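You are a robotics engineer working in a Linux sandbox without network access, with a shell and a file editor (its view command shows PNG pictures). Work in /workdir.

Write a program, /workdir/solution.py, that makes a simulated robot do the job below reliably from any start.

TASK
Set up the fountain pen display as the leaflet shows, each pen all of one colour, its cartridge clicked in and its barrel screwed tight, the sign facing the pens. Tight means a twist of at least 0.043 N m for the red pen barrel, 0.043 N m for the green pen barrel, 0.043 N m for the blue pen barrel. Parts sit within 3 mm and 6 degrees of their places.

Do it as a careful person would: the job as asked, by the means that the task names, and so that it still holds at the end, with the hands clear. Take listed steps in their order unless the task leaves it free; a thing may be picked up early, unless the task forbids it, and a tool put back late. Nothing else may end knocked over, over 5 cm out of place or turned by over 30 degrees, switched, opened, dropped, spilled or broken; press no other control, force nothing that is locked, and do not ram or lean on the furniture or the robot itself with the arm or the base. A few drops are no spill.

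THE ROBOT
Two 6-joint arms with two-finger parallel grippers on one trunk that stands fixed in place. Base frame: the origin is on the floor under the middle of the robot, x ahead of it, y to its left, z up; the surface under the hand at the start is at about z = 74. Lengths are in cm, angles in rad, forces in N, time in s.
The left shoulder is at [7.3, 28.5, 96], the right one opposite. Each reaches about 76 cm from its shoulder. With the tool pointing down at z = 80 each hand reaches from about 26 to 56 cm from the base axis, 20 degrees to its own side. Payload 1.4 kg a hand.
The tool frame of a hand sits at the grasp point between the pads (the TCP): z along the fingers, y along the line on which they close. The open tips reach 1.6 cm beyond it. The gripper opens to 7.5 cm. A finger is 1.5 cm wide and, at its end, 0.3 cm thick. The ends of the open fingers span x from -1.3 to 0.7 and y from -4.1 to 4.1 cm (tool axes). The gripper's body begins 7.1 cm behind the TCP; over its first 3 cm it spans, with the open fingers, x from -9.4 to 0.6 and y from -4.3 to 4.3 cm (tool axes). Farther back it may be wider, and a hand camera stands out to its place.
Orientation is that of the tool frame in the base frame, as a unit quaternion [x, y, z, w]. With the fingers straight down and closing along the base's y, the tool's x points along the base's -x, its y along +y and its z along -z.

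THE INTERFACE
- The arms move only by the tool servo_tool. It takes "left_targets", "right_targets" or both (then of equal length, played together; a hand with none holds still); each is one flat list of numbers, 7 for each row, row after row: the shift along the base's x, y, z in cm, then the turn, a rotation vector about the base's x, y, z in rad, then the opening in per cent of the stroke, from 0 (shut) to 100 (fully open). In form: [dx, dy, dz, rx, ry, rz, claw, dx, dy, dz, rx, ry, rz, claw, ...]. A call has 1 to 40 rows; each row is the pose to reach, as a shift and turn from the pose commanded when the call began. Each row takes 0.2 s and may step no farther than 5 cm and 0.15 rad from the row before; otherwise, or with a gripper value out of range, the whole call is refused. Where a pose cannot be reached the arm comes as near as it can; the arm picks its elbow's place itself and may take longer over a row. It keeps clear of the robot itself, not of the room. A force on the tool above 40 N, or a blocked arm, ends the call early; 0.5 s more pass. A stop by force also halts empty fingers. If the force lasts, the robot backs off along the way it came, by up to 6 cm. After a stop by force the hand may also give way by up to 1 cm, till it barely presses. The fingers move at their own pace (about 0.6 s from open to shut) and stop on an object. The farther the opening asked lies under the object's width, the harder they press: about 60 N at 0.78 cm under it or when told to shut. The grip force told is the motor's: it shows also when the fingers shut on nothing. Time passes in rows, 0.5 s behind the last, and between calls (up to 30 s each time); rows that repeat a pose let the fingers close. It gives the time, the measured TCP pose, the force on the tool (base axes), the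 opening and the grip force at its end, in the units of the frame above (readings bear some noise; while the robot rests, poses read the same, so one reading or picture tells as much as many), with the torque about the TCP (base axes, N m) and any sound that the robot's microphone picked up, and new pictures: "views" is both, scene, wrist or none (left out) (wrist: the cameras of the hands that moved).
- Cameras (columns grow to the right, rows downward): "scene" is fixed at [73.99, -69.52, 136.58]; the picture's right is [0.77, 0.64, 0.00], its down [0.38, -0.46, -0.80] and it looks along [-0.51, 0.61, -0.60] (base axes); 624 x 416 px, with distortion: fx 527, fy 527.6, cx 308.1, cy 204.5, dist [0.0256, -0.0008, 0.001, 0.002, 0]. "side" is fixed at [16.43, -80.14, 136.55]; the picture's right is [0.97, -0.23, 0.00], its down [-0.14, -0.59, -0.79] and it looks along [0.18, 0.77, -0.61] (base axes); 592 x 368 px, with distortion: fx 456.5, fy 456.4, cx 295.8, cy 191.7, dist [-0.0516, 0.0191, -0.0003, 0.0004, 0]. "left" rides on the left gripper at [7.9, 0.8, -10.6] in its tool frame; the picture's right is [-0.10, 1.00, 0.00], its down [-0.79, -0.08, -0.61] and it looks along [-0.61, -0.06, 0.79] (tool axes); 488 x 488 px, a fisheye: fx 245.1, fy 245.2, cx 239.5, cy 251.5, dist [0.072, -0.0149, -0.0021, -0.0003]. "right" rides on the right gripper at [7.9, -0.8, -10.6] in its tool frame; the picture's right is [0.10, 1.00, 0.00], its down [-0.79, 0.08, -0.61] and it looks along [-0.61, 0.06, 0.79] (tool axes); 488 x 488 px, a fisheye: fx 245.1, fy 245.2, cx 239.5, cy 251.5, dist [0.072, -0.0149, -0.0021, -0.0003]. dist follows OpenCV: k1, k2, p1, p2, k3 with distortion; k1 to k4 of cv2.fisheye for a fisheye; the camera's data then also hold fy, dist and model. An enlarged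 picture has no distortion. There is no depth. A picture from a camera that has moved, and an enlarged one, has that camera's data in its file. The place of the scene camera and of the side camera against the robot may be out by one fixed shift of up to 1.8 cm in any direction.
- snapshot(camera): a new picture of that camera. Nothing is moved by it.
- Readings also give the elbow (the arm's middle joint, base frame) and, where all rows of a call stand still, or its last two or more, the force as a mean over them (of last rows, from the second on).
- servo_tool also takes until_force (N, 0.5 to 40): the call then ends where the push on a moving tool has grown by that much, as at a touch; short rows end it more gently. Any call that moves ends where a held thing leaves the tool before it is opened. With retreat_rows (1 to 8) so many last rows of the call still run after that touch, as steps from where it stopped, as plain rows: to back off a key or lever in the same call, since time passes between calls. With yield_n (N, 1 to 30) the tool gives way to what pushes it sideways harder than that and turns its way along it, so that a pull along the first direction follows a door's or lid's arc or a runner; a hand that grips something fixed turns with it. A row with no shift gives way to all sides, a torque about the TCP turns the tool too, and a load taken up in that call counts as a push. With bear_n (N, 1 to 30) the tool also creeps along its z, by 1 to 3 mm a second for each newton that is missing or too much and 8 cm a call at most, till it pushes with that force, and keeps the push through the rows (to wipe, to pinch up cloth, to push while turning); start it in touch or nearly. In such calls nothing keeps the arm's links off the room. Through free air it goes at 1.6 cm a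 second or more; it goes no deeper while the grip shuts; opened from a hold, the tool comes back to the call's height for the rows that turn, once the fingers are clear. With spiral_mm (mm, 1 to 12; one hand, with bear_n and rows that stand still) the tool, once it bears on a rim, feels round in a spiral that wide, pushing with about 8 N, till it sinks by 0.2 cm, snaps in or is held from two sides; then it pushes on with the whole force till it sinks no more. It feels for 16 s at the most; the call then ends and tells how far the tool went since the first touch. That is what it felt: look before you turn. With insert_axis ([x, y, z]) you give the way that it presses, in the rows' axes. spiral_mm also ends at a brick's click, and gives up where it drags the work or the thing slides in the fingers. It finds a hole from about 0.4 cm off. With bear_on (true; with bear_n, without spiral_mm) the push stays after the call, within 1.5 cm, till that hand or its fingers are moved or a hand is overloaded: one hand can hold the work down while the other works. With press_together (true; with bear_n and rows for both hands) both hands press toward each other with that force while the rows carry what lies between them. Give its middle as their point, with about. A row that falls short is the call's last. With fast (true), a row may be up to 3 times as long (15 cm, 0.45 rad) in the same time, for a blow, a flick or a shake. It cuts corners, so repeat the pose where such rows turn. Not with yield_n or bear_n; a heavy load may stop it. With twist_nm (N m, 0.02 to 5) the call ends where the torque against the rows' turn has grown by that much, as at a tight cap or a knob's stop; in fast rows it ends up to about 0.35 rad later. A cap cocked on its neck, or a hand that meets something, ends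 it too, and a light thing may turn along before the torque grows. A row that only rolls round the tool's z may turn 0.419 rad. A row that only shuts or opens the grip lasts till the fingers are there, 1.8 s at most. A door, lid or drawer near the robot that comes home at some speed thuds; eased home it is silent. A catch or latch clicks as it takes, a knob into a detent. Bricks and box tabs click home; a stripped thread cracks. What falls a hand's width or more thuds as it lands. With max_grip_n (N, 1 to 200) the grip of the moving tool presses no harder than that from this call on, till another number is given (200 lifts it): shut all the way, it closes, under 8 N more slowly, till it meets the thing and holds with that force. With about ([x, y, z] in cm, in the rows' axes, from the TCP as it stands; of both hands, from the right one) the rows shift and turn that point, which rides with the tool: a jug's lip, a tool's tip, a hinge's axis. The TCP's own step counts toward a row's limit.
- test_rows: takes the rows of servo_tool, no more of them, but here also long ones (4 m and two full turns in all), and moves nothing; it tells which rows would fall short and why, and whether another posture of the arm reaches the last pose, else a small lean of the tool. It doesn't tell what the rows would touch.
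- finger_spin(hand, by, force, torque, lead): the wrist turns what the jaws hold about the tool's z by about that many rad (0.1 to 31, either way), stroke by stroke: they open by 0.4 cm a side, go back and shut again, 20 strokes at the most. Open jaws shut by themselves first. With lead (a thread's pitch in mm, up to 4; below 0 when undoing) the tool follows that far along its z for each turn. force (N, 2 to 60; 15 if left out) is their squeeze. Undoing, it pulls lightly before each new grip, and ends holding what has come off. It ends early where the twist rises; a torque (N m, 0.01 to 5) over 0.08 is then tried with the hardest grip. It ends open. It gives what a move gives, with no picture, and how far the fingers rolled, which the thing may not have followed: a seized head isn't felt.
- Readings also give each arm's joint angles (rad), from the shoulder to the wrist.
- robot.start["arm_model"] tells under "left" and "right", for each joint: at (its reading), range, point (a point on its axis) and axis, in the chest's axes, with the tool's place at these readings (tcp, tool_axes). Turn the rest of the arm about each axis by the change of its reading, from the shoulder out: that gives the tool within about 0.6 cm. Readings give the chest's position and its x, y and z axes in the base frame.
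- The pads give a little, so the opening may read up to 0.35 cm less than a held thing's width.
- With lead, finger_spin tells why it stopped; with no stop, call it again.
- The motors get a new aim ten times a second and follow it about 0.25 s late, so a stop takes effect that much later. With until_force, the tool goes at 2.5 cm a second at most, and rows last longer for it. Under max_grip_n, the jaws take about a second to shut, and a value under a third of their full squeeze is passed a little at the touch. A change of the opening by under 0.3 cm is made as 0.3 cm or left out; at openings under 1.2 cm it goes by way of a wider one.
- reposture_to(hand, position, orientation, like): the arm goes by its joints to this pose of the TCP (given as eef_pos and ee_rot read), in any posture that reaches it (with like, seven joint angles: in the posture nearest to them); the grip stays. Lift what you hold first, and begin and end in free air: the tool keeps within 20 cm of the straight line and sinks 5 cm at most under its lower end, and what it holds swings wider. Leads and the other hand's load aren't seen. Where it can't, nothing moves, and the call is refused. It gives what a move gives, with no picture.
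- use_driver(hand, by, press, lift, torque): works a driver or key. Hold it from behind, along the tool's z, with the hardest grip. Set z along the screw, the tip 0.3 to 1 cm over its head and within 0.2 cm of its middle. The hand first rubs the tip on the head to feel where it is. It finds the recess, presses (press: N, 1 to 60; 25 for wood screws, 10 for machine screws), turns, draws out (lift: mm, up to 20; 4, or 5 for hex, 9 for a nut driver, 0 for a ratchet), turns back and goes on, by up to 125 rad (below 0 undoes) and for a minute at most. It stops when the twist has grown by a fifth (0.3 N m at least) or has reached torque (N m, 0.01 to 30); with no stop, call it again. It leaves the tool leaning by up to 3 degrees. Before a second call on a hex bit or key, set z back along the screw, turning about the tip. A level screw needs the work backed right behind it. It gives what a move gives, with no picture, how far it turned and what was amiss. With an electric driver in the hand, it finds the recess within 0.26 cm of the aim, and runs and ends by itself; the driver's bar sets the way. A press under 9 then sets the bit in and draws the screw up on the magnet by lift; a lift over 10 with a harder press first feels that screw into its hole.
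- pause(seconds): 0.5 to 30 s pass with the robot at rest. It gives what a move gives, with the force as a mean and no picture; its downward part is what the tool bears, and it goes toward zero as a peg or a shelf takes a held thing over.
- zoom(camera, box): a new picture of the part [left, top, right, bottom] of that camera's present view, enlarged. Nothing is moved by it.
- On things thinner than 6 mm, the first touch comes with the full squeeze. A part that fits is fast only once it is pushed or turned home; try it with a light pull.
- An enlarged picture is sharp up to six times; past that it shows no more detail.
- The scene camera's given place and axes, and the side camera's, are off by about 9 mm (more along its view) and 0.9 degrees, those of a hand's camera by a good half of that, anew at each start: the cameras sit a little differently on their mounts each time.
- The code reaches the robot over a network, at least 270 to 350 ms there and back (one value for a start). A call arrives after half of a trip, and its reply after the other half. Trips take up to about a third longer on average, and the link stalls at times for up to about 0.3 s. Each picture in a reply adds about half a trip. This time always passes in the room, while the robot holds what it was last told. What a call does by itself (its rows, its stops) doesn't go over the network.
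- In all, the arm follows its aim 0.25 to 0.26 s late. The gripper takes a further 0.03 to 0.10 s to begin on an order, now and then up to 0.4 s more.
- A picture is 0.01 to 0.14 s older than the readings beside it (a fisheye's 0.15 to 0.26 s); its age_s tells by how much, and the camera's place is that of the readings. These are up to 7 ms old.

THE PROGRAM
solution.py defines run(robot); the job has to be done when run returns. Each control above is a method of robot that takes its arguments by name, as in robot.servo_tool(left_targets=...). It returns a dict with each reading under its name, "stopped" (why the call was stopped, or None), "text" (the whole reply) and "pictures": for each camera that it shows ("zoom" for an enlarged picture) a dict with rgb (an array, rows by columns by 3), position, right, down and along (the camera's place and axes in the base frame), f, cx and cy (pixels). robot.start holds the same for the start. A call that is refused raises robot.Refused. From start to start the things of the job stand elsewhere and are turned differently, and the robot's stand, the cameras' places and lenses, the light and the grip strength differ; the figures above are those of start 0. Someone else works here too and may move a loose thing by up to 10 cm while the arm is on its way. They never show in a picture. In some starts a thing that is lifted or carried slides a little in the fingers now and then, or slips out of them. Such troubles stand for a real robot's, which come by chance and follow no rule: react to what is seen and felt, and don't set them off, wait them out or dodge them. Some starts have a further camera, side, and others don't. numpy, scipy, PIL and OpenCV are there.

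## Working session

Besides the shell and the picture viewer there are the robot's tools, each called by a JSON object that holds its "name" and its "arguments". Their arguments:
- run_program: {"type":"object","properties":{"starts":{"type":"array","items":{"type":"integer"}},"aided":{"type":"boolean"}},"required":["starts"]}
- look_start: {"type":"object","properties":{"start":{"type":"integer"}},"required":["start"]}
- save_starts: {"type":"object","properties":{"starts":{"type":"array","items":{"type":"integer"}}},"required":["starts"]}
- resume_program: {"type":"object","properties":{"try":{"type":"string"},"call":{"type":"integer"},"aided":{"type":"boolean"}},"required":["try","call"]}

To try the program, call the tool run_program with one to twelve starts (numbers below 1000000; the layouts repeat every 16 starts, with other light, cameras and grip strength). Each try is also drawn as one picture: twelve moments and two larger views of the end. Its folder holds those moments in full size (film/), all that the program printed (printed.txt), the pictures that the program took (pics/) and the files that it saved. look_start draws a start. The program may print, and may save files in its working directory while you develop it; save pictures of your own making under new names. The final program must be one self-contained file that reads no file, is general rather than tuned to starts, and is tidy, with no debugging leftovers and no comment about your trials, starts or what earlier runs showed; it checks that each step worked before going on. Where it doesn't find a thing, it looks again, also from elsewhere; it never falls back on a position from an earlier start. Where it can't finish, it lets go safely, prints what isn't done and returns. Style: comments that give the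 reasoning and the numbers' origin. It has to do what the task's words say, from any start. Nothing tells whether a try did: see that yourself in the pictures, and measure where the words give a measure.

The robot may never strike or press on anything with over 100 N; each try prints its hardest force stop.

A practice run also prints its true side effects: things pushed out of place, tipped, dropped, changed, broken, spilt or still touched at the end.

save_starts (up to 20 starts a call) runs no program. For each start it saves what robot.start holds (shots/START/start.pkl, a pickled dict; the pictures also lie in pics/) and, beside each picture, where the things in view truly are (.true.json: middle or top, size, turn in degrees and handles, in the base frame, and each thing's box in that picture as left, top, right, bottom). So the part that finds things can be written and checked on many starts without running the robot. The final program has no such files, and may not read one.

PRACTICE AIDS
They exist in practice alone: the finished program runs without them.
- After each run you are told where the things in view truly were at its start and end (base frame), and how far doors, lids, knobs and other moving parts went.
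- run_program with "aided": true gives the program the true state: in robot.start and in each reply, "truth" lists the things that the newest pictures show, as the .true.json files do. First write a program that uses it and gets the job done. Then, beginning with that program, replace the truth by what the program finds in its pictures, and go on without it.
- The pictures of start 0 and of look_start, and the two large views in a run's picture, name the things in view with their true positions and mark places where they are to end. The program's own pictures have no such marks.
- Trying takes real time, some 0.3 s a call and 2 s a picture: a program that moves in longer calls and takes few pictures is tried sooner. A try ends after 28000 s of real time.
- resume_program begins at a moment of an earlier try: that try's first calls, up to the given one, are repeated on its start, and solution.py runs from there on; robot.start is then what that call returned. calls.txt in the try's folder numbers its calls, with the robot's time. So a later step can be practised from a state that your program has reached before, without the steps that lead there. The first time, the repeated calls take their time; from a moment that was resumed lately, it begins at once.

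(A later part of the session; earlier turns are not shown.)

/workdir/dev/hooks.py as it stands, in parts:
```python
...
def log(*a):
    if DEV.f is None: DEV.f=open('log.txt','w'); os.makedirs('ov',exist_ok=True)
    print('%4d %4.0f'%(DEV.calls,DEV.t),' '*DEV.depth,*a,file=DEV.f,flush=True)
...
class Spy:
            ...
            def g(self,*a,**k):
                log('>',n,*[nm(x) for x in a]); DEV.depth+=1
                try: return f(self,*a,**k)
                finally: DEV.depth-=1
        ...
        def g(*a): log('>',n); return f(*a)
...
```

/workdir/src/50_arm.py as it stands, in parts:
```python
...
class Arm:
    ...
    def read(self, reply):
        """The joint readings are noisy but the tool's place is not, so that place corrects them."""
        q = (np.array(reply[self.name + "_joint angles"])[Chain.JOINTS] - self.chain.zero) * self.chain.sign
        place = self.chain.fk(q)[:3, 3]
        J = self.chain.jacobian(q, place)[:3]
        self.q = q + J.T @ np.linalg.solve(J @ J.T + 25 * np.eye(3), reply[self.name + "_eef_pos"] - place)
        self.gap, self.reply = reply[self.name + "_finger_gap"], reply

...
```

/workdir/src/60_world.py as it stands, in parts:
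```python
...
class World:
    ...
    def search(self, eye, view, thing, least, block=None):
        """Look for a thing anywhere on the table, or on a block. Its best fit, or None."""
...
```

```bash
cd /workdir && python - <<'E'
import glob,re
rows=[]
for f in sorted(glob.glob('runs/03[2-8]_*/log.txt')+glob.glob('runs/04*_*/log.txt')):
    L=open(f).read().split('\n'); lying=False
    for i,l in enumerate(L):
        if '> pick' in l: lying='nib unit' in l
        if '> shut_on' in l and lying:
            lying=False
            m=re.search(r'at \[(.*?)\] miss mm \[(.*?)\]',L[i-1]); g=re.search(r'gap (\S+)',L[i+1])
            if not m: continue
            nxt=' '.join(L[i+1:i+14])
            rows.append((float(m[2].split()[2]),m[1].split(),g and g[1],'TROUBLE' in nxt and re.search('TROUBLE (.{50})',nxt+' '*50)[1],f[5:17]))
rows.sort(key=lambda r:r[0])
import numpy as np
z=np.array([r[0] for r in rows]); print(len(z),np.percentile(z,[1,5,25,50,75,95,99]))
for r in rows:
    if r[3] or r[0]>5.6: print(r)
E
grep -n "shut to 0.00" -B12 runs/041_start219/log.txt | sed 's/  */ /g' | cut -c1-140
```

```text
225 [3.4   3.7   4.5   5.2   6.2   8.4   9.704]
(3.5, ['45.8', '15.8', '75.7'], '1.17', 'the left arm did not get there: stopped in row 32 ', '032_start116')
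(3.9, ['50.4', '34.5', '75.7'], None, 'the left arm did not get there: stopped in row 2 (', '041_start209')
(4.5, ['43.5', '18.8', '75.8'], '1.18', 'the left arm did not get there: stopped in row 8 (', '033_start145')
(4.9, ['42.5', '21.', '75.8'], '1.19', 'the left arm did not get there: stopped in row 10 ', '038_start174')
(5.7, ['42.1', '48.8', '75.9'], '1.18', False, '032_start130')
(5.7, ['32.7', '30.7', '75.7'], '1.01', False, '040_start205')
(5.8, ['44.4', '14.5', '75.8'], '1.16', False, '032_start118')
(5.8, ['64.5', '-6.', '76.2'], '1.14', False, '032_start124')
(5.8, ['50.5', '35.7', '75.8'], '1.17', False, '032_start124')
(5.8, ['68.', '35.6', '76.2'], '1.13', False, '032_start126')
(5.8, ['55.3', '7.9', '75.8'], '1.01', False, '033_start147')
(5.8, ['39.8', '-1.4', '75.9'], '1.17', False, '033_start148')
(5.8, ['44.3', '40.7', '75.8'], '1.36', False, '040_start193')
(5.8, ['61.8', '16.', '76.1'], '1.40', False, '040_start193')
(5.8, ['55.5', '34.', '75.8'], '1.02', False, '040_start199')
(5.8, ['44.8', '32.1', '75.9'], '0.99', False, '041_start221')
(5.9, ['60.8', '15.3', '76.2'], '1.17', 'the right arm cannot reach along its way          ', '032_start124')
(5.9, ['44.4', '28.8', '75.8'], '1.36', False, '032_start134')
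(5.9, ['44.5', '18.3', '76.1'], '1.28', False, '033_start145')
(5.9, ['49.6', '-9.9', '75.8'], '1.17', False, '040_start199')
(6.0, ['44.7', '15.3', '75.8'], '1.17', False, '032_start134')
(6.0, ['59.9', '13.3', '76.1'], '1.18', False, '033_start157')
(6.0, ['47.9', '33.9', '75.9'], '1.16', False, '038_start166')
(6.0, ['56.2', '34.1', '76.'], '1.01', False, '038_start167')
(6.0, ['44.1', '29.', '75.8'], '1.33', False, '038_start167')
(6.1, ['44.6', '18.5', '76.1'], '1.26', False, '033_start149')
(6.1, ['56.3', '33.4', '76.1'], '1.03', False, '033_start151')
(6.1, ['45.7', '32.4', '75.9'], '1.44', False, '033_start157')
(6.1, ['63.7', '-5.3', '76.2'], '1.15', False, '038_start172')
(6.1, ['51.8', '27.2', '75.8'], '1.17', False, '040_start192')
(6.1, ['59.2', '14.7', '76.2'], '1.18', False, '040_start205')
(6.2, ['47.4', '33.8', '75.9'], '1.17', False, '032_start134')
(6.2, ['56.', '34.3', '76.1'], '1.02', False, '032_start135')
(6.2, ['49.9', '30.7', '75.9'], '1.16', False, '038_start167')
(6.3, ['50.4', '29.9', '75.8'], '1.15', False, '032_start119')
(6.3, ['44.4', '15.7', '75.8'], '1.18', False, '038_start166')
(6.3, ['43.4', '17.6', '76.1'], '1.27', False, '038_start174')
(6.3, ['23.2', '-2.7', '76.1'], '1.27', False, '040_start192')
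(6.3, ['61.9', '4.9', '76.2'], '0.00', 'the right hand shut to 0.00 cm on the red nib unit', '041_start219')
(6.3, ['60.1', '13.6', '76.2'], '1.19', False, '041_start221')
(6.5, ['42.8', '18.9', '75.9'], '1.16', False, '032_start129')
(6.6, ['61.3', '32.', '76.2'], '1.16', False, '032_start142')
(6.7, ['64.3', '-4.7', '76.4'], '1.14', False, '032_start140')
(6.7, ['37.9', '-9.9', '76.'], '1.25', 'the right arm did not get there: stopped in row 25', '033_start147')
(6.8, ['56.6', '49.2', '76.1'], '1.01', False, '032_start130')
(6.8, ['44.2', '51.5', '76.'], '0.99', False, '033_start146')
(6.8, ['51.5', '36.1', '76.'], '1.18', False, '033_start156')
(6.8, ['64.4', '-5.', '76.3'], '0.00', 'the right hand shut to 0.00 cm on the red nib unit', '041_start220')
(6.9, ['55.3', '8.2', '76.'], '1.02', False, '040_start195')
(6.9, ['61.6', '31.9', '76.3'], '1.18', False, '040_start206')
(7.0, ['52.', '36.7', '76.'], '1.18', False, '032_start140')
(7.0, ['64.4', '-5.5', '76.4'], '1.18', False, '033_start156')
(7.0, ['61.1', '42.', '76.2'], '1.21', False, '038_start162')
(7.0, ['37.2', '-8.9', '76.2'], '1.31', False, '038_start163')
(7.0, ['52.7', '17.7', '75.9'], '1.17', False, '038_start188')
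(7.0, ['44.1', '51.2', '76.1'], '1.02', False, '041_start210')
(7.0, ['56.2', '49.3', '76.'], '1.02', False, '041_start210')
(7.0, ['60.6', '27.6', '76.2'], '1.22', False, '041_start217')
(7.1, ['43.8', '50.5', '76.1'], '1.01', False, '032_start114')
(7.1, ['51.7', '16.4', '76.1'], '0.67', False, '038_start172')
(7.1, ['37.2', '-9.1', '76.1'], '1.17', False, '040_start195')
(7.2, ['63.8', '26.', '76.1'], '1.15', False, '032_start126')
(7.2, ['61.7', '32.4', '76.2'], '1.15', False, '033_start158')
(7.2, ['43.7', '50.6', '76.1'], '0.99', False, '038_start162')
(7.2, ['64.2', '-4.8', '76.3'], '1.14', False, '038_start188')
(7.3, ['63.', '4.8', '76.3'], '1.15', False, '040_start203')
(7.4, ['21.6', '-2.4', '76.3'], '1.16', False, '038_start160')
(7.4, ['50.1', '36.3', '76.'], '1.20', False, '038_start172')
(7.7, ['56.9', '33.5', '76.1'], '0.99', False, '032_start119')
(7.9, ['63.5', '4.7', '76.3'], '1.30', False, '033_start155')
(8.0, ['65.4', '26.9', '76.3'], '1.20', False, '041_start222')
(8.1, ['61.8', '21.3', '76.3'], '1.15', False, '040_start203')
(8.1, ['23.3', '-3.', '76.2'], '1.17', False, '041_start208')
(8.2, ['64.3', '26.7', '76.3'], '1.19', False, '032_start142')
(8.3, ['63.', '24.9', '76.3'], '1.20', False, '040_start200')
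(8.4, ['56.4', '49.8', '76.3'], '1.05', False, '033_start146')
(8.4, ['62.8', '31.4', '76.3'], '1.16', False, '038_start174')
(8.5, ['62.9', '25.5', '76.3'], '1.33', False, '033_start152')
(8.5, ['64.', '26.9', '76.3'], '1.20', False, '040_start206')
(8.5, ['62.6', '31.7', '76.2'], '1.17', False, '041_start222')
(8.6, ['64.2', '27.3', '76.3'], '1.34', False, '033_start158')
(9.0, ['63.8', '15.9', '76.4'], '1.41', False, '033_start145')
(9.2, ['63.4', '15.9', '76.4'], '1.19', False, '038_start161')
(9.3, ['61.2', '21.', '76.4'], '1.15', False, '041_start219')
(9.4, ['65.', '26.4', '76.3'], '1.19', False, '038_start174')
(9.8, ['62.9', '15.9', '76.5'], '1.32', False, '032_start129')
(9.9, ['64.', '6.2', '76.6'], '1.15', False, '041_start219')
(10.3, ['62.7', '21.2', '76.6'], '1.15', False, '033_start155')
106- 42 86 > pick right red nib unit grip(tilt -65 w 1.26 span 1.26 c 4.2) 2.76
107- 42 86 > reach_for right red nib unit grip(tilt -65 w 1.26 span 1.26 c 4.2) 2.76
108- 43 104 right 33 rows at [61.7 4.7 82.3] miss mm [ 0.8 -1.5 2.6] q [-2 -5 -1 4 1 -5]
109- 44 104 right roll -1.3
110- 44 104 right sees red nib unit 0.85/133 su 2.1 d [5.2 1.2 0.1] r [-0.2 -0.8 -0. ]
111- 44 104 > close_in right [0. 0. 1.6] 0.25
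112- 45 107 right 8 rows at [61.8 4.8 78.9] miss mm [ 0. -0.1 3.7] q [-2 -8 3 4 -6 1]
113- 46 107 right roll -0.3
114- 46 107 right sees red nib unit 0.93/133 su 2.1 d [2.2 0.7 1.1] r [ 0. -0.5 -0. ]
115- 47 111 right 9 rows at [61.9 4.9 76.2] miss mm [-0.5 0.5 6.3] q [ 2 -17 10 5 4 5]
116- 47 111 > shut_on right red nib unit grip(tilt -65 w 1.26 span 1.26 c 4.2)
117- 48 113 right grip (0, 45) -> gap 0.00 force 22.5
118: 48 113 TROUBLE the right hand shut to 0.00 cm on the red nib unit
```

```bash
cd /workdir && for p in "held thing left" "was blocked"; do n=$(grep -n "TROUBLE.*$p" runs/041_start199/log.txt | head -1 | cut -d: -f1); dev/F 041_start199 $((n-22)) $((n+22)) | grep -v "sees \(nib holder\|barrel holder\|stand\)"; echo ======; done
```

```text
 229 439 right sees blue nib unit 0.94/108 d [0 0.1 -0.1] r [0 -0 -0.1]
 229 439 > close_in right [-0.24 -1.38 1.03] 0.12
 230 442 right 7 rows at [51 -14 88.7] miss mm [-0.8 -0.2 -0.5]
 231 442 right roll 0.6
 231 442 right sees blue nib unit 0.94/106 d [-0 0.1 -0.1] r [0 0 -0.1]
 232 446 right 9 rows at [51.1 -14 88.7] miss mm [0.3 -0.3 0.3]
 233 446 right roll 0.5
 233 446 right sees blue nib unit 0.92/106 d [0 0.1 -0] r [0 -0 -0]
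 234 449 right 8 rows at [51.1 -14 88.7] miss mm [0.2 -0.4 -0.6]
 235 449 right roll 0.7
 235 449 right sees blue nib unit 0.92/108 d [-0 0.1 -0] r [0 -0 -0.1]
 235 449 > shut_on right blue nib unit grip(tilt 38 w 1.11 span 1.11 c 0.4)
 236 452 right grip (0, 45) -> gap 1.39 force 39.4
 236 452 > let_go left 1.00
 237 453 !! servo_tool stopped in row 1 (right hand): the held thing left the tool; the commanded pose is now the measured one stopped in ro
 237 453 STOCK left
 237 453 TROUBLE the left arm did not get there: stopped in row 1 (right hand): the held thing left the tool; the commanded pose is now the 
 237 453 > recover blue nib unit 1
 237 453 > free_hands blue nib unit
 237 453 > back_off left
 238 454 !! pause None heard: thud
 240 458 left 11 rows at [45.2 -10.2 87.8] miss mm [0.2 0.2 -5.4]
 240 458 > back_off right
 242 460 right grip (1.2,) -> gap 1.21 force 0.0
 244 464 right 10 rows at [51.1 -13.9 93.5] miss mm [-0 0.6 0]
 246 474 left 45 rows at [11.5 48.6 98.1] miss mm [-0.2 0.9 0.9]
 247 476 ANCHOR left False [-0.2 1.2 0.8] [-2 -3 -2 -3 -6 0]
 247 476 > track stand
 248 476 > track nib holder
 249 476 > track barrel holder
 250 476 > stands blue nib unit
 250 476 > sees blue nib unit
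 250 476 > go_and_see left [53.3 3.7 78.48]
 251 483 right 23 rows at [11.9 -48.5 98.8] miss mm [4.2 -0.4 7.7]
 252 489 left 28 rows at [50.7 4.1 85.6] miss mm [-2.2 0.3 0.3]
 253 489 > recognise left <sol.View object at 0x7f12b204e7b0> stand
======
 349 653 > settle right red cartridge
 349 653 > probe right red cartridge
 350 655 right 4 rows at [63.7 4.8 83.5] miss mm [-1.5 -0.3 -7.3]
 351 655 right sees red nib unit 0.93/63 d [0 0.1 0] r [0 -0 0]
 351 655 right sees red cartridge 1.00/33 d [-0 0.1 0] r [-0.1 0 -0]
 352 655 scene sees red nib unit 0.87/78 d [0 0 0] r [-0 -0 0.1]
 353 655 height -0.79 [-0.01 0.04 0.11]
 353 655 > press_in right red cartridge
 353 655 > push_home right red cartridge
 354 658 right 4 rows at [63.7 4.8 83.4] miss mm [-1.4 -0.1 -1.3]
 355 660 right 2 rows at [63.7 4.8 83.3] miss mm [-0.4 0.1 -1.4]
 356 661 right 2 rows at [63.6 4.8 83.2] miss mm [-0.7 -0.1 -1.5]
 357 662 right 2 rows at [63.5 4.8 83] miss mm [-1.2 -0.5 -1.9]
 358 664 right 2 rows at [63.3 4.7 82.6] miss mm [-1.8 -0.8 -3.2]
 359 665 right 2 rows at [63.2 4.6 82.4] miss mm [-1.1 -0.3 -2.7]
 360 667 !! servo_tool stopped in row 2 (right hand): the arm was blocked; the commanded pose is now the measured one heard: snap
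 360 667 STOCK right
 360 667 TROUBLE the right arm did not get there: stopped in row 2 (right hand): the arm was blocked; the commanded pose is now the measured
 360 667 > recover red cartridge 1
 360 667 > free_hands red cartridge
 360 667 > back_off right
 362 669 right grip (1.79,) -> gap 1.80 force 0.1
 364 673 right 11 rows at [62.6 4.4 86] miss mm [-7.6 -2.1 -23]
 365 681 right 36 rows at [11 -48.8 96.7] miss mm [-5.2 -3 -12.6]
 366 682 ANCHOR right False [0.3 -0 -3.8] [-6 12 7 -7 -11 -11]
 366 682 > track stand
 367 682 > track nib holder
 368 682 > track barrel holder
 369 682 > sees red cartridge
 369 682 > go_and_see left [64.6 5.36 81.88]
 370 690 left 30 rows at [60.7 6.9 88.2] miss mm [-0.2 3.2 0.9]
 371 690 > recognise left <sol.View object at 0x7f12b20dcff0> stand
 372 690 left sees red cartridge 0.95/69 d [-0.4 -1 -0.7] r [-1.7 1.3 0.1]
 372 690 > install red cartridge
 372 690 > reach_for left red cartridge grip(tilt 45 w 0.70 span 0.70 c 0.7) 2.20
======
```

```bash
cd /workdir && n=$(grep -n "TROUBLE no hand can get at the bottle" runs/041_start214/log.txt | head -1 | cut -d: -f1); dev/F 041_start214 $((n-6)) $((n+32)) | grep -v "sees \(nib holder\|barrel holder\|stand\)"; grep -n "= bottle" runs/041_start214/log.txt; echo =====; n=$(grep -n "TROUBLE the sign does not sit" runs/041_start209/log.txt | head -1 | cut -d: -f1); dev/F 041_start209 $((n-16)) $((n+26)) | grep -v "sees \(nib holder\|barrel holder\|stand\)"
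```

```text
 978 1951 side sees sign 0.96/127 d [-0 0.1 -0] r [-0 0.1 -0]
 978 1951 OFF sign aside 0.03 height -0.03 + 0.00 lean 0.1
 978 1951 CHECKPOINT 10 978
 978 1951 > persist bottle
 978 1951 > install bottle
 978 1951 > fetch bottle
 978 1951 TROUBLE no hand can get at the bottle
 978 1951 > recover bottle 1
 978 1951 > free_hands bottle
 978 1951 > back_off right
 979 1956 > track stand
 980 1956 scene MISSES stand 0.61/40
 981 1956 > track nib holder
 982 1956 > track barrel holder
 983 1956 > sees bottle
 983 1956 > go_and_see right [59.76 -2.14 77.4]
 983 1956 > go_and_see left [59.76 -2.14 77.4]
 984 1964 right 27 rows at [11.4 -48.5 97.8] miss mm [-1 0.2 -1.7]
 985 1972 left 32 rows at [57.3 -1.2 93.3] miss mm [-3.2 5.1 -1.3]
 986 1972 left MISSES bottle 0.15/42
 988 1972 side MISSES bottle 0.06/127
 988 1972 > stands bottle
 988 1972 > sees bottle
 988 1972 > go_and_see left [53.77 4.56 80.2]
 989 1976 left 7 rows at [52.8 4.2 87.4] miss mm [1.4 -1.9 2]
 990 1976 > recognise left <sol.View object at 0x7fe65fb4e8f0> stand
 991 1976 left MISSES bottle 0.06/123
100:  55  113    = bottle [59.78 -2.04 74.  ] yaw 22.4 lean 0.0 None
2514:1061 2079    = bottle [53.8   4.57 76.79] yaw 11.4 lean 0.3 stand
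=====
 746 1662 right 4 rows at [46 -6.6 83.7] miss mm [1 0.1 0.9]
 746 1662 > let_go right
 747 1663 right grip (1.71,) -> gap 1.71 force 0.0
 747 1663 > rise right sign
 748 1666 right 8 rows at [46 -6.6 87] miss mm [-0.1 -0.2 -4.9]
 748 1666 > inspect right sign
 748 1666 > look_from_afar sign
 749 1666 scene sees sign 0.95/85 d [-1.1 -3 -2.5] r [-5.7 3.3 -1.2]
 750 1666 right sees sign 0.84/90 d [-1.4 0.4 -2] r [1.1 -1 0.3]
 751 1666 scene sees sign 0.95/91 d [0 -0.1 -0.1] r [-0.1 0.1 -0]
 751 1666 OFF BAD sign aside 0.17 height 0.46 + 0.00 lean 5.3
 751 1666 TROUBLE the sign does not sit right
 751 1666 > recover sign 1
 751 1666 > free_hands sign
 751 1666 > back_off right
 754 1672 right 10 rows at [46.1 -6.6 91.4] miss mm [0.8 0.2 -6.8]
 754 1672 > track stand
 755 1672 > track nib holder
 756 1672 > track barrel holder
 757 1672 > sees sign
 757 1672 > go_and_see right [51.84 -6.02 81]
 758 1676 right 5 rows at [52.6 -4.9 92.7] miss mm [-0.3 -0.1 5.7]
 759 1676 > recognise right <sol.View object at 0x7f9c2f8c6c10> stand
 759 1676 right MISSES stand 0.68/76
 759 1676 search right stand none
 760 1676 right MISSES stand 0.72/75
 760 1676 right sees sign 1.00/122 d [0.6 -3.6 1.8] r [1.2 -3 0.8]
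 760 1676 > install sign
 760 1676 CHECKPOINT 10 760
 760 1676 > persist bottle
 760 1676 > install bottle
 760 1676 > fetch bottle
 760 1676 > pick right bottle grip(tilt 38 w 4.00 span 4.00 c 0.4) 5.50
 760 1676 > reach_for right bottle grip(tilt 38 w 4.00 span 4.00 c 0.4) 5.50
```

```bash
cd /workdir && python - <<'E'
import glob,re,collections
res=collections.defaultdict(list)
for f in sorted(glob.glob('runs/03[3-8]_*/log.txt')+glob.glob('runs/04*_*/log.txt')):
    if '040_start207' in f: continue
    L=open(f).read().split('\n')
    for i,l in enumerate(L):
        m=re.search(r'> shut_on (\w+) (\w+) nib unit grip\(tilt (\S+) w 1.11',l)
        if m and 0<=abs(int(m[3]))<62:
            g=re.search(r'gap (\S+)',L[i+1])
            if not g: continue
            end=next((x for x in L[i+1:] if 'TROUBLE' in x or 'CHECKPOINT' in x),'')
            n=next((k for k,x in enumerate(L[i+1:]) if 'TROUBLE' in x or 'CHECKPOINT' in x),0)
            probes=sum('> probe' in x for x in L[i:i+n])
            res[float(g[1])>1.2].append((f[5:17],m[3],g[1],probes,end.split('TROUBLE')[1][:70] if 'TROUBLE' in end else ''))
for k,v in res.items():
    print(k,len(v),'troubles',sum(bool(r[-1]) for r in v),'probes',sum(r[3] for r in v if not r[-1])/sum(not r[-1] for r in v))
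    for r in v:
        if r[-1]: print('   ',r)
print('bottle fits in survey')
out=[]
for f in sorted(glob.glob('runs/03[2-8]_*/log.txt')+glob.glob('runs/04*_*/log.txt')):
    t=open(f).read().split('CHECKPOINT 0')[0]
    m=re.findall(r'(\w+) sees bottle (\S+)/(\d+)',t)
    if m: out.append((float(m[0][1]),m[0][0],m[0][2],f[5:17]))
print(len(out),sorted(out)[:14])
E
sed -n '/^class Bottle/,$p' src/40_things.py; sed -n '/^def top_grips/,/^def all_round/p' src/*.py
```

```text
False 120 troubles 7 probes 1.2566371681415929
    ('033_start152', '30', '1.01', 0, ' the right hand does not get to where it aims')
    ('038_start166', '30', '0.97', 0, ' the right hand does not get to where it aims')
    ('040_start195', '10', '0.99', 0, ' the left arm cannot reach along its way')
    ('040_start202', '38', '0.99', 0, ' the right hand does not get to where it aims')
    ('040_start206', '20', '0.97', 1, ' the blue nib unit does not go into its place')
    ('041_start214', '30', '0.98', 2, ' the blue nib unit does not go into its place')
    ('041_start221', '45', '0.96', 1, ' the blue nib unit does not go into its place')
True 29 troubles 7 probes 1.2727272727272727
    ('033_start148', '38', '1.43', 0, ' the right hand shut to 1.43 cm on the blue nib unit')
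    ('033_start158', '10', '1.42', 0, ' the right hand shut to 1.42 cm on the blue nib unit')
    ('038_start161', '45', '1.44', 0, ' the right hand shut to 1.44 cm on the blue nib unit')
    ('038_start163', '-0', '1.43', 0, ' the right hand shut to 1.43 cm on the blue nib unit')
    ('038_start174', '20', '1.43', 0, ' the right hand shut to 1.43 cm on the red nib unit')
    ('041_start199', '38', '1.39', 0, ' the left arm did not get there: stopped in row 1 (right hand): the he')
    ('041_start221', '45', '1.42', 0, ' the right hand shut to 1.42 cm on the blue nib unit')
bottle fits in survey
62 [(0.65, 'scene', '37', '041_start214'), (0.67, 'scene', '108', '040_start207'), (0.81, 'scene', '122', '032_start142'), (0.82, 'scene', '96', '040_start202'), (0.85, 'scene', '122', '041_start210'), (0.85, 'scene', '122', '041_start222'), (0.85, 'scene', '132', '033_start145'), (0.86, 'scene', '122', '038_start167'), (0.86, 'scene', '122', '040_start206'), (0.87, 'scene', '122', '033_start152'), (0.89, 'scene', '122', '041_start208'), (0.89, 'scene', '132', '038_start161'), (0.9, 'scene', '122', '040_start197'), (0.9, 'scene', '122', '041_start207')]
class Bottle(Part):
    """Its frame lies in the middle of its base."""

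    SHOULDER, CAP, TOP, ROUND = 4.0, 1.32, 5.6, 0.4
    LABEL = [(-1.41, -2, 1.5), (1.41, -2, 1.5), (1.41, -2, 3.33), (-1.41, -2, 3.33)]
    boxes = [post(2, 0, SHOULDER), post(CAP, SHOULDER, TOP)]
    plane, grain, reach = 2.5, 0.4, 0.9
    yaws, turns = (0,), np.arange(0, 90, 22.5) * DEG
    patches = [("table", -1.0, (-2, 2, -2, 2)), ("table", 0.9, (-5.5, 5.5, -5.5, 5.5)), ("dark", 0.5, (-2, 2, -2, 2))]
    marks = [(corner, ("dark", "white", "blue")) for corner in rectangle(0, 0, SHOULDER, 1.3, 1.3)]
    fold, flats, sure = 4, (4.0, 0, math.pi / 2), 0.6
    squeeze = 45  # held by its cap any lighter, it swivels when its foot is slid along a wall
    clear = entry = 1.2
    seat = shift(*Stand.RECESS, -entry)
    leans, inset = np.array([6, 6, 0]) * DEG, np.array([0.35, 0.35])
    grips = (all_round(top_grips(1.8, 4.0), 4, fold)
             + all_round(top_grips(SHOULDER + 0.25, 2 * CAP, 0.7, 24), 24, fold))

    def outline(self, eye):
        labels = [polygon_edge(apply(turned, self.LABEL), -LIGHTER, 0.25)
                  for turned in spin(2, np.arange(4) * math.pi / 2) if unit(eye - 2.5 * EZ) @ turned[:3, 1] < -0.27]
        inner = 1.98 - self.ROUND
        body = skyline(eye, (-inner, -inner, self.ROUND), (inner, inner, self.SHOULDER - self.ROUND), self.ROUND, LIGHTER, 0.3)
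        body = body[~Boxes(self.boxes[1:]).hide(body[:, :3], eye, -0.05)]
        cap = np.vstack([circle_edge((0, 0, self.TOP - 0.1), self.CAP, ANY, 20),
                         flanks(eye, (self.SHOULDER + 0.1, self.CAP), (self.TOP - 0.15, self.CAP), ANY, 0.25)])
        # Against the dark glass the dark cap hardly shows.
        behind = cap[:, :3] + 20 * unit(cap[:, :3] - eye)
        cap[Boxes(self.boxes[:1]).hide(behind, eye, 0.0), 12] = 0.2
        return np.vstack(labels + [body, cap])
def top_grips(low, width, cost=0.0, leeway=35):
    """A tilt of about 15 degrees keeps the hand under its wrist, where it is stiffest."""
    return [Grip(from_the_top(low, tilt), width, cost + ((tilt - 15) / leeway) ** 2)
            for tilt in (-15, 0, 10, 20, 30, 38, 45, 52, 59)]


def table_grips(places, radius, width, makeshift=False):
    """Grips on a rod that lies with its x pointing down, with the fingertips on the table.

    To reach far or keep off a wall, the hand may lean along the rod and across it, and may come
    askew: the rod then swivels into line as the fingers shut.
    """
    grips = []
    for (z, cost), way, lean, across in itertools.product(
            places, (-1, 1), (0, -12, 12, -25, 25, -35, 35, -45, 45, -55, 55), (0, -12, 12, -24, 24, -33, 33)):
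        T = spin(2, (across + 90 - 90 * way) * DEG) @ from_the_side(z, way * (90 + lean), 0.6 * radius)
        grip = Grip(shift(x=radius - lowest_tip(T, width, EX)) @ T, width,
                    cost + (lean / 40) ** 2 + (across / 17) ** 2, makeshift)
        grips += [grip.askew((0, 0, z), 0, angle, (angle / 24) ** 2) for angle in (0, -15, 15, -28, 28, -40, 40)]
    return grips


# ----------------------------------------------------------------------------------------------
# The things. Their sizes are measured off enlarged pictures. Each has its z up when it stands
# as it should, the boxes that it fills, its outline, and the patches by which it is searched for.
# ----------------------------------------------------------------------------------------------

TABLE = 74.0
COLOURS = ("red", "green", "blue")
HERE = np.eye(4)


class Thing:
    plane = 0.0      # height over the table at which its patches show
    patches = []     # (shade, weight, (x from, x to, y from, y to)) in a view from above
    grain = 0.5      # cm for a pixel of that view
    yaws = np.arange(0, 180, 7.5) * DEG  # how the patches may be turned there
    turns = (0, math.pi)                 # and the thing against them
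    reach = 1.8      # cm by which its outline may then be off
    marks = []       # (point, shades): where it must show one of these
    reversed = spin(2, math.pi)          # how it may be taken for itself, turned round
    sure = 0.7       # the share of its outline that must fit when it is searched for

    def __init__(self, name):
        self.name, self.node, self.parent, self.known, self.shoved = name, None, None, False, False

    def pose(self):
        return self.node.value if self.parent is None else self.parent.pose() @ self.node.value

    def nodes(self):
        return [self.node] + ([] if self.parent is None else self.parent.nodes())

    def block(self):
        """The thing on the table that it stands in, or itself."""
        return self.parent.block() if isinstance(self.parent, Thing) else self

    def placed_boxes(self):
        T = self.pose()
        return [(T @ local, low, high) for local, low, high in self.boxes]

    def corners(self):
        return np.vstack([apply(T, box_corners(low, high)) for T, low, high in self.placed_boxes()])

    def middle(self):
        return self.corners().mean(axis=0)

    def outline(self, eye):
        return self.edges

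    def resting(self, x, y, yaw):
        """Its pose on the table, when its patches lie at this place."""
        return upright(x, y, TABLE - self.boxes[0][1][2], yaw)

    def settled(self, T):
        """The pose on the table that is nearest to T."""
        return self.resting(T[0, 3], T[1, 3], yaw_of(T))

    def doubt(self, T, shift_cm, yaw):
        """The covariance of its pose while it rests on the table."""
        return variances(shift_cm, shift_cm, 0.02, 0.0015, 0.0015, yaw)

    def play(self, size):
        """The covariance of a shift by about `size` cm, such as it can make where it is."""
        if self.parent is None:
            return self.doubt(self.pose(), size, size / 8) - self.doubt(self.pose(), 0, 0)
        spread = variances(*[size] * 3, *[size / 6] * 3)
        if not isinstance(self.parent, Thing):  # between two pads it swivels more easily still
            spread += carried(shift(*-PAD) @ self.node.value, variances(0, 0, 0, 0, size / 3, 0))
        return spread


def top_of(block):
    """The height of a block's top; None stands for the table."""
    return TABLE if block is None else block.pose()[2, 3]


def spot(shade, half_x, half_y, rim):
    """Patches for a rectangle of one shade, with other shades around it."""
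    ratio = half_x * half_y / ((half_x + rim) * (half_y + rim) - half_x * half_y)
    return [(shade, 1 + 0.6 * ratio, (-half_x, half_x, -half_y, half_y)),
            (shade, -0.6 * (1 + ratio), (-half_x - rim, half_x + rim, -half_y - rim, half_y + rim))]


class Stand(Thing):
    """Its frame lies in the middle of its top; the pens stand toward -y."""

    SOCKETS = {"red": (-9.2, -2.0), "green": (-3.4, -2.0), "blue": (2.4, -2.0)}
    SLOT, RECESS = (-3.4, 3.6), (8.85, -1.2)
    boxes = [(HERE, (-12.5, -5, -4), (12.5, 5, 0))]
    plane, patches = 2.5, spot("wood", 12.5, 5, 2.5)
    edges = np.vstack(
        [polygon_edge(rectangle(0, 0, 0, 12.5, 5), ANY, 0.6, 0.6),
         polygon_edge(rectangle(*SLOT, 0, 7.05, 0.23), LIGHTER, 0.6),
         polygon_edge(rectangle(*RECESS, 0, 2.05, 2.05), ANY, 0.4, 0.6)]
        + [polygon_edge(hexagon(x, y, 0, 1.3), LIGHTER, 0.18) for x, y in SOCKETS.values()]
        + [circle_edge((x, y - 2, 0.01), 0.5, unit(to_wood), 12, 0.5) for (x, y), to_wood
           in zip(SOCKETS.values(), [(-0.3, 0.6, 0.1), (0.9, 0.1, 0.1), (0.75, 0.45, -0.5)])])


class NibHolder(Thing):
    """The block that the sign starts in, leaning back in its slot."""

    SIGN = shift(0, 3.5, -1.0) @ spin(0, -3 * DEG)
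    boxes = [(HERE, (-8.5, -6, -3.8), (8.5, 6, 0))]
    plane, patches = 3.0, spot("white", 8.5, 6, 2.5)
    marks = [((x, y, 0), ("white",)) for x in (-7, -2.6, 2.6, 7) for y in (-4.5, 0)]
    edges = np.vstack([circle_edge((x, -3, 0), 0.75, LIGHTER, 20, 1.5) for x in (-5.2, 0, 5.2)])

    def outline(self, eye):
        return np.vstack([self.edges, box_edges(eye, *self.boxes[0][1:], 0.5, 0.3)])


class BarrelHolder(Thing):
    """A plate with holes for the cartridges (toward -y) and pegs for the barrels."""

    PLACES = (-5.2, 0.0, 5.2)
    boxes = [(HERE, (-8.5, -6, -2.0), (8.5, 6, 0))]
    plane, patches = 1.8, spot("white", 8.5, 6, 2.5)

    @property
    def marks(self):
        """Till it has been found, its barrels tell it from the other block."""
        return [] if self.known else [((x, 3, z), COLOURS) for x in self.PLACES for z in (0.7, 1.8, 3)]

    def outline(self, eye):
        plate = box_edges(eye, *self.boxes[0][1:], 0.4, 0.3)
        if self.known:
            return plate
        return np.vstack([plate] + [flanks(eye - (x, 3, 0), (0.3, 0.77), (5.5, 0.77), ANY, 0.4, 0.6)
                                    + np.r_[x, 3, np.zeros(11)] for x in self.PLACES])


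class Leaflet(Thing):
    """A board on an easel, only ever in the way. Its frame lies in its lower edge."""

    BOARD = spin(0, -28 * DEG)
    boxes = [(BOARD, (-21, 0, 0), (21, 0.6, 29.7)), (HERE, (-21, 0, 0), (21, 19.3, 0.5))]
    patches = [("table", 1.0, (-20, 20, -1.6, 0)), ("table", -1.0, (-20, 20, 0, 2.4))]
    yaws, turns, sure = np.arange(-135, -44, 3) * DEG, (0,), 0.4
    edges = polygon_edge(apply(BOARD, [(-21, 0, 0.2), (21, 0, 0.2), (21, 0, 29.7), (-21, 0, 29.7)]), ANY, 1.0)

    def resting(self, x, y, yaw):
        return upright(x, y, TABLE, yaw)


class Part(Thing):
    """A thing that has to be set in a place: `seat`, in the frame of the thing `base`.

    It is free above its seat from the height `clear` on, and a close fit below `entry`.
    """

    fold = 1        # how many times in a turn about its z it looks the same
    squeeze = 25    # N
    flats = (None, 0, 0)  # the width across its flat sides, the first one's direction, their spacing
    handle = 0.0    # a hand that is to set it in place must hold it above this height
    rest = 0.0      # how far it is raised from its resting pose when it has to be put down
    close_fit = 0.0  # the height on it at which the close fit begins
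    leans = inset = None  # for a part that goes in corner first: how it leans, how far in the corner lands
    passing_grips = []    # by which one hand holds it while the other changes its grip
    base = seat = None
    home = None           # the holder that it stood in at first, and its pose there
    turned = 0

    def seats(self):
        return self.base.pose() @ self.seat @ spin(2, 2 * math.pi * np.arange(self.fold) / self.fold)

    def place(self):
        """The one of its like seats that it is meant for."""
        return self.seats()[self.turned]

    def turn_for(self, seat):
        self.turned = self.turned if seat is None else seat
        return seat is not None

    def tool_over(self, height):
        """The pose of the hand that holds it, when it is this high over its place."""
        return shift(z=height) @ self.place() @ inv(self.node.value)

    def offset(self):
        """How far the start of its close fit is from where it should end up."""
        return apply(self.pose(), self.close_fit * EZ) - apply(self.place(), self.close_fit * EZ)

    def lies(self):
        return False

    def sunk(self):
        """Whether it has gone in past the rim of its seat."""
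        off = self.offset()
        return not self.lies() and norm(off[:2]) < 0.45 and off[2] < self.entry - 0.35

    def sits(self, height=0.0):
        """Whether it is in its place, `height` over its seat, as closely as the job asks."""
        off, lean = self.offset(), lean_of(inv(self.place()) @ self.pose())
        raised = self.base.offset()[2] if isinstance(self.base, Part) else 0
        return norm(off[:2]) < 0.3 and off[2] + raised < height + 0.2 and lean < 5.5 * DEG

    def grip_frame(self):
        """The pose that its grips are counted from."""
        return self.pose()

    def pick_grips(self):
        return self.grips

    def held_by_end(self):
        """Whether a hand holds it from above, as it must to set it in place."""
        T = self.node.value
        return T[2, 2] < 0.1 and abs(T[1, 2]) < 0.3 and apply(inv(T), PAD)[2] > self.handle

    def face(self, direction, width):
        """The way across it, near this direction of its frame, in which the pads come to lie."""
        angle = math.atan2(direction[1], direction[0])
        if width == self.flats[0]:
            angle -= wrap(angle - self.flats[1], self.flats[2])
        return np.array([math.cos(angle), math.sin(angle), 0])


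class Rod(Part):
    """A slim part of one colour, with its frame at its lower end."""

    grain, yaws, reach = 0.25, np.arange(0, 180, 15) * DEG, 0.5
    fold = 24

    def __init__(self, colour):
        super().__init__(f"{colour} {self.kind}")
        self.colour, self.leaving = colour, LEAVING[colour]
        self.patches = spot(colour, (self.dyed[1] - self.dyed[0]) / 2, 0.85 * self.radius, 0.7)
        self.plane, self.reversed = 1.3 * self.radius, about(np.mean(self.dyed) * EZ, spin(0, math.pi))
        self.marks = [((0, 0, z), (colour,)) for z in np.interp([0.15, 0.3, 0.45, 0.6], [0, 1], self.dyed)]
< truncated lines 297-2002 >
...d no chamfer. So it leans, dips one corner
        well inside the hole, slides that against the two walls, and is stood up along them."""
        def goal(way, height, inset, leans):
            corner = np.r_[way * part.boxes[0][2][:2], 0]
            lean = spin(2, way[0] * way[1] * leans[2]) @ spin(0, -way[1] * leans[0]) @ spin(1, way[0] * leans[1])
            return part.place() @ shift(*-way * inset, height) @ about(corner, lean) @ inv(part.node.value)

        def cost(way):
            T = goal(way, part.entry - 0.5, part.inset, part.leans)
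            return self.planner.rate(arm, T[None], arm.gap, 2, self.planner.bases(part))[0]

        ways = sorted(map(np.array, itertools.product((-1, 1), repeat=2)), key=cost)
        for way in ([way for way in ways if cost(way) <= cost(ways[0]) + 1.5] * 4)[:4]:
            def hover():
                return goal(way, part.entry + 0.5, part.inset, part.leans)

            self.close_in(arm, hover, 1.5 * EZ, lambda: self.sight(arm, part, True), 0.12)
            arm.come_down(goal(way, part.entry - 0.25, part.inset, part.leans), 1.4 * EZ, free=False)
            # Each stage: rows, depth, what is left of the inset (x, y) and of the leans, force (x, y, down).
            stages = np.array([(0, 0.25, 1, 1, 1, 1, 1, 0, 0, 0), (3, 0.3, 1, 1, 1, 1, 1, 0, 0, 1.5),
                               (7, 0.5, 1, 0, 1, 1, 0, 0, 2.5, 1.5), (6, 0.6, 0, 0, 0.6, 1, 0, 3, 2, 1.5),
                               (7, part.entry, 0, 0, 0.2, 0, 0, 2, 1, 3), (5, part.entry, 0, 0, 0, 0, 0, 0, 0, 4)])
            rows, place = np.cumsum(stages[:, 0]), part.place()
            steps = np.column_stack([np.interp(np.arange(1, rows[-1] + 1), rows, column) for column in stages.T[1:]])
            arm.push_along(np.array([goal(way, part.entry - s[0], s[1:3] * part.inset, s[3:6] * part.leans) for s in steps]),
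                           steps[:, 6:] * np.r_[way, -1] @ place[:3, :3].T, place[:3, 3])
            arm.press([3, 1, 0], place[:3, 3])
            self.world.belief.loosen(part.node, part.play(0.15))
            self.sight(arm, part, True)
            foot = rectangle(0, 0, 0, *part.boxes[0][2][:2])
            misses = apply(inv(part.place()) @ part.pose(), foot) - foot
            if np.linalg.norm(misses, axis=1).max() < 0.6:
                return
            arm.move(shift(z=part.entry + 1 - min(misses[:, 2].min(), 0)) @ arm.pose(), 0.4)
            self.check_hold(arm)
            if self.planner.best_seat(arm, part) is None:  # it has shifted too far in the fingers
                break
        raise Trouble(f"the {part.name} does not go into its place")

    def push_home(self, arm, part):
        """Press a part down in its seat: a cartridge ever harder till it snaps in (at 5 to 25 N)."""
        point, force, around = part.pose()[:3, 3], 5, self.planner.obstacles(self.planner.bases(part))
        arm.press([3, 4, force, force], point)
        # The wrist bends under the push, which must not bring the hand down on anything.
        while (isinstance(part, Cartridge) and not part.clicked and force < 30
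               and self.planner.clearance(arm, arm.angles()[None], arm.gap, around)[0] > 0.2):
            force += 2.5
            arm.press([force - 1, force], point)
            part.pressed += force >= 30
        arm.press(np.r_[np.arange(force, 0, -3.0), 0, 0], point)

    def screw(self, barrel):
        """Screw a barrel tight in strokes about its axis, as few places let a hand stand upright.
        Returns the arm that did it."""
        nib = barrel.base

        def axis():
            return barrel.seats()[0] @ shift(z=-barrel.THREAD / 2)

        def sweep(a, b, step):
            part = np.linspace(0, 1, 4 + int(abs(b - a) / (step * DEG)))[1:]
            return axis() @ spin(2, a + (b - a) * (0.5 * part + 0.25 * (1 - np.cos(math.pi * part)))) @ grip.T

        def heading():
            return last + wrap(yaw_of(inv(axis()) @ arm.pose() @ inv(grip.T)) - last - 2) + 2

        arc = self.planner.arc(barrel, axis())
        if arc is None:
            raise Trouble(f"no hand can turn the {barrel.name}")
        arm, grip, first, last = arc
        self.world.put(barrel, nib, inv(nib.pose()) @ axis(), barrel.play(0.1))
        self.reach_for(arm, barrel, Grip(spin(2, first) @ grip.T, grip.width, 0), grip.width + 1.4)
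        # The stop lies at nearly twice the 0.043 N m asked for. The joints' friction can set it off too,
        # so it counts only at the thread's end, and must come in two strokes running. Under 20 N
        # the pads slip at about 0.14 N m, well before the nib unit is wrenched round in its socket.
        stops, barrel.turns_made = 0, min(barrel.turns_made, 2.9)
        while stops < 2 or barrel.turns_made < 3.1:
            if barrel.turns_made > 6:
                raise Trouble(f"the {barrel.name} does not get tight")
            if arm.opening == 0:
                arm.grip(grip.width + 1.4)
                arm.follow(arm.solve(sweep(heading(), first, 6))[0])
            arm.grip(0, 20 if barrel.turns_made < 3.7 else 28)
            if abs(arm.gap - grip.width) > 0.3:
                raise Trouble(f"the {barrel.name} is not between the fingers")
            stop = {"twist_nm": 0.08} if barrel.turns_made + (first - last) / (2 * math.pi) > 2.8 else {}
            arm.push_along(sweep(first, last, 5), -2 * EZ, axis()[:3, 3], **stop)
            stops = stops + 1 if arm.reply["stopped"] else 0
            barrel.turns_made += max((first - heading()) / (2 * math.pi), 0.02)
        # The nib unit has been turned to the end of its five degrees of play, and is eased off that.
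        arm.follow(arm.solve(sweep(heading(), heading() + 5 * DEG, 2))[0], free=False)
        self.let_go(arm)
        self.rise(arm, barrel)
        return arm


# ----------------------------------------------------------------------------------------------
# The job, in the leaflet's order: nib units, cartridges, barrels, then the sign and the ink.
# ----------------------------------------------------------------------------------------------


class Job(Hands):
    def __init__(self, robot):
        super().__init__(robot)
        self.done = []

    def stages(self):
        """The far pens come first, so that no hand has to reach over a finished one."""
        world = self.world
        colours = sorted(COLOURS, key=lambda colour: -min(
            norm(world.nibs[colour].seats()[0][:3, 3] - arm.chain.base[:3, 3]) for arm in world.arms))
        stages = [[parts[colour] for colour in colours] for parts in (world.nibs, world.cartridges, world.barrels)]
        # A nib unit that is hard to get at waits till the others are out of the way.
        stages[0].sort(key=lambda nib: not nib.known or self.planner.hardship(nib) > HARD)
        return stages + [[world.sign], [world.bottle]]

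    def inspect(self, arm, part, height=0.0):
        """See that a part sits in its place, `height` over its seat. Returns by how much it leans.

        One camera cannot tell a shift along its line of sight. But in the mouth of its seat a part
        has next to no room sideways, which leaves only its height to be judged.
        """
        world, seat = self.world, part.seat @ shift(z=height) @ spin(2, 2 * math.pi * part.turned / part.fold)
        world.put(part, part.base, seat, carried(shift(z=-part.close_fit), variances(0.04, 0.04, 0.4, 0.025, 0.025, 0.03)))
        if isinstance(part, Sign):
            self.look_from_afar(part)
        self.sight(arm, part, True)
        if not part.sits(height):
            raise Trouble(f"the {part.name} does not sit right")
        lean = lean_of(part.pose())
        world.put(part, part.base, seat, variances(0.02, 0.02, 0.02, 0.01, 0.01, 0.03))
        return lean

    def press_in(self, arm, part):
        self.push_home(arm, part)
        grip = Grip(inv(part.node.value), arm.gap, 0)
        self.world.attach(part, part.base)
        self.let_go(arm)
        self.rise(arm, part)
        # Let go at a lean, the sign stays against a wall of its slot, with its middle 2 mm aside.
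        # Pinched upright once more, it stands on its edge.
        if self.inspect(arm, part) > 2.5 * DEG and isinstance(part, Sign):
            self.reach_for(arm, part, grip, grip.width + 1.6)
            arm.grip(0, 10)
            self.let_go(arm)
            self.rise(arm, part)
            self.inspect(arm, part)
        # One that has twice taken more than its catch can need had snapped in unheard.
        if isinstance(part, Cartridge) and not part.clicked and part.pressed < 2:
            raise Trouble(f"the {part.name} does not click in")

    def install(self, part):
        """Take a part on from wherever it has got to."""
        if not part.known:
            raise OutOfReach(f"cannot find the {part.name}")
        there = part.parent is part.base and not part.lies() and norm(part.offset()) < part.entry + 0.5
        if there and not isinstance(part, Rod) and part.sits():
            return
        if not (there and isinstance(part, Rod)):
            arm = self.fetch(part)
            self.set_in(arm, part)
            self.press_in(arm, part)
        elif not (isinstance(part, Barrel) and part.offset()[2] < 0.3):
            # It is not lifted again, as it may already hold on to what it stands in.
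            plan = self.planner.fetching(part)
            if plan is None:
                raise OutOfReach(f"no hand can get at the {part.name}")
            arm, _, grip, _ = plan
            self.reach_for(*plan)
            self.shut_on(arm, part, grip)
            self.settle(arm, part)
            self.press_in(arm, part)
        if isinstance(part, Barrel):
            self.inspect(self.screw(part), part, -part.THREAD)

    def back_off(self, arm):
        """Get a hand out of whatever it was at, opening it first if it holds nothing."""
        arm.read(self.world.robot.pause(seconds=0.5))
        if arm.held is not None and (arm.gap < 0.15 or arm.held.parent is not arm):
            if arm.held.parent is arm:
                self.world.attach(arm.held, None)
            arm.held = None
        # Lifted, a cartridge or barrel that has gone in would take the nib unit along.
        if isinstance(arm.held, Tube) and arm.held.sunk():
            self.world.attach(arm.held, arm.held.base)
            arm.held = None
        if arm.held is None and arm.opening == 0:
            arm.grip(arm.gap + 1.2)
        # What it seemed to sag may have been a push from something in its way.
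        here, arm.sag = arm.pose(), np.zeros(6)
        up, back = shift(z=5) @ here, here @ shift(z=-5)
        ways = [up, back] if here[2, 3] < TABLE + 18 and self.world.other(arm).held is None else [back, shift(z=3) @ back]
        for goal in ways + [shift(z=2.5) @ here @ shift(z=-2.5), up, shift(x=3) @ up]:
            if arm.solve(goal)[1] > 0 and arm.can_follow(arm.line(goal)):
                return arm.move(goal, 0.5)

    def free_hands(self, keep=None):
        """Draw both hands back, and put down what they hold except `keep`."""
        for arm in sorted(self.world.arms, key=lambda arm: arm.held is not None):
            if not self.parked(arm):
                self.back_off(arm)
        for arm in self.world.arms:
            if arm.held not in (None, keep):
                self.lay_down(arm)

    def recover(self, part, attempt):
        """After a trouble: free the hands, and find out anew where the blocks and the part are."""
        world = self.world
        # A fresh grip may help, but a cartridge that is put down may roll, and the sign would fall flat.
        regrip = attempt == {Nib: 2, Barrel: 3, Bottle: 3, Cartridge: 4}.get(type(part))
        self.free_hands(None if regrip else part)
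        for arm in world.arms:
            if arm.adrift:
                self.park(arm)
        for block in world.blocks():
            self.track(block)
        if attempt == 3:
            self.start_afresh()
        if part.parent in world.arms:
            self.check_hold(part.parent)
        else:
            # A part that no search has found may still be where it was last seen, unless that is in mid-air.
            part.known = part.middle()[2] > TABLE + 0.1
            rests = part.parent is not None or part.corners()[:, 2].min() < TABLE + 1
            if not (part.known and rests and self.sees(part) or self.stands(part)):
                self.find([part])

    def try_to(self, step, *arguments):
        """Do a step. Returns the trouble that it ran into, if any."""
        try:
            step(*arguments)
        except (Trouble, self.world.robot.Refused, np.linalg.LinAlgError) as trouble:
            print(f"Trouble: {trouble}.")
            return trouble
        return None

    def persist(self, part):
        """Install a part, unless it is done or what must go in before it is not."""
        if part in self.done or not set(self.planner.bases(part)[1:]) <= {self.world.stand, *self.done}:
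            return
        for attempt in range(7):
            trouble = attempt and self.try_to(self.recover, part, attempt) or self.try_to(self.install, part)
            if trouble is None:
                self.done.append(part)
            if trouble is None or attempt and isinstance(trouble, OutOfReach):
                break
        self.planner.tried.clear()
        if trouble is not None:
            self.try_to(self.free_hands)

    def review(self):
        """See once more that nothing has been knocked out of its place since, and mend it if so."""
        world = self.world
        self.track(world.stand)
        for part in (*world.barrels.values(), world.sign, world.bottle):
            if part in self.done and not (self.seen_anyhow(part) or self.sees(part)):
                self.done.remove(part)
                self.find([part])
                self.persist(part)

    def work(self):
        world = self.world
        if all(self.try_to(self.survey) for _ in range(3)):
            return
        for stage in self.stages():
            # A part may get free, or in reach, once the others of its stage are out of the way.
            for part in stage * 2:
                self.persist(part)
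            for part in stage:
                # Only the sign itself can be left to bar the way to a nib unit.
                if isinstance(part, Nib) and part not in self.done and norm(part.middle() - world.sign.middle()) < 16:
                    self.persist(world.sign)
                    self.persist(part)
        self.try_to(self.review)


def run(robot):
    job = Job(robot)
    job.work()
    for arm in job.world.arms:
        if arm.held is not None:
            job.try_to(job.lay_down, arm)
        job.try_to(job.park, arm)
    left = [thing.name for thing in job.world.things if isinstance(thing, Part) and thing not in job.done]
    print("Not done: " + ", ".join(left) + "." if left else "The display is set up.")
```

```bash
cd /workdir && sed -n 68,102p runs/041_start214/log.txt | sed 's/  */ /g' | cut -c1-130 | grep -v " = "; n=$(grep "sees bottle" runs/041_start214/log.txt | head -1 | awk '{print $1}'); dev/V 041_start214 2 1 $((n-1)) $n
```

```text
 35 70 right 28 rows at [ 46.1 -35.8 93.3] miss mm [ 0. -0.5 1.8] q [ 0 -5 0 -1 3 5]
 36 70 > recognise right <sol.View object at 0x7fe65fb4db30> barrel holder
 36 70 right sees barrel holder 1.00/177 su 2.1 d [ 0.4 -3.9 -2.5] r [ 0.2 -0.6 -0.1]
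 36 70 right sees stand 1.00/56 su 0.9 d [0.3 0. 0.2] r [0. 0. 0.1]
 37 70 right sees barrel holder 0.90/177 su 3.3 d [ 0.2 0.5 -0.4] r [-0.1 -0.2 -0. ]
 37 70 > go_and_see right [53.82 -4.91 76. ]
 38 74 right 9 rows at [ 44.1 -30.6 93.3] miss mm [ 2.7 -2.3 -0.6] q [ -1 8 -11 0 7 -3]
 39 74 > recognise right <sol.View object at 0x7fe65fb4e990> stand
 39 74 right sees stand 0.96/318 su 1.5 d [0.5 1.5 1.2] r [-0.1 -0. 0.1]
 39 74 right sees barrel holder 1.00/55 su 2.0 d [0.5 0.1 1. ] r [-0.1 0. -0.1]
 39 74 right sees nib holder 0.89/195 su 2.2 d [ 0. -0.6 0.1] r [-0. -0.1 -0. ]
 40 74 right sees nib holder 0.99/174 su 3.5 d [ 0.9 0.9 -0.3] r [0.1 0.1 0.1]
 40 74 right sees stand 1.00/318 su 3.1 d [0.3 0.3 0.3] r [ 0. 0.1 -0. ]
 40 74 > find [bottle,red nib unit,green nib unit,blue nib unit]
 41 82 right 16 rows at [ 11.6 -48.5 98.1] miss mm [1.2 0.4 1.2] q [ 2 -2 -3 3 -5 1]
 43 82 scene sees bottle 0.65/37 su 0.3 d [-0.1 -0.2 0.2] r [-0. 0. -0.2]
 45 82 side sees red nib unit 0.81/91 su 0.5 d [ 0.1 -0.4 0.4] r [ 0.2 0.1 -1.1]
 46 82 side sees green nib unit 0.84/133 su 1.5 d [ 0.4 -0.9 1. ] r [-0.3 -1.1 -0.6]
 47 82 search side blue nib unit none
 47 82 > go_and_see left [58. 24. 74.]
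 47 82 > go_and_see left [58. 42. 74.]
 48 99 left 22 rows at [56.1 39.3 92.6] miss mm [-1. 1.6 0. ] q [ 5 -7 11 -7 7 -3]
 50 99 search left blue nib unit none
 51 99 search left blue nib unit none
 51 99 > go_and_see left [58. 6. 74.]
 53 113 left 41 rows at [53.5 20.5 91. ] miss mm [ 0.6 -0.3 -2.7] q [ -2 12 -12 6 -6 7]
 55 113 left sees blue nib unit 0.89/91 su 0.5 d [ 0. -0.3 0.3] r [-0.1 0.2 0. ]
```

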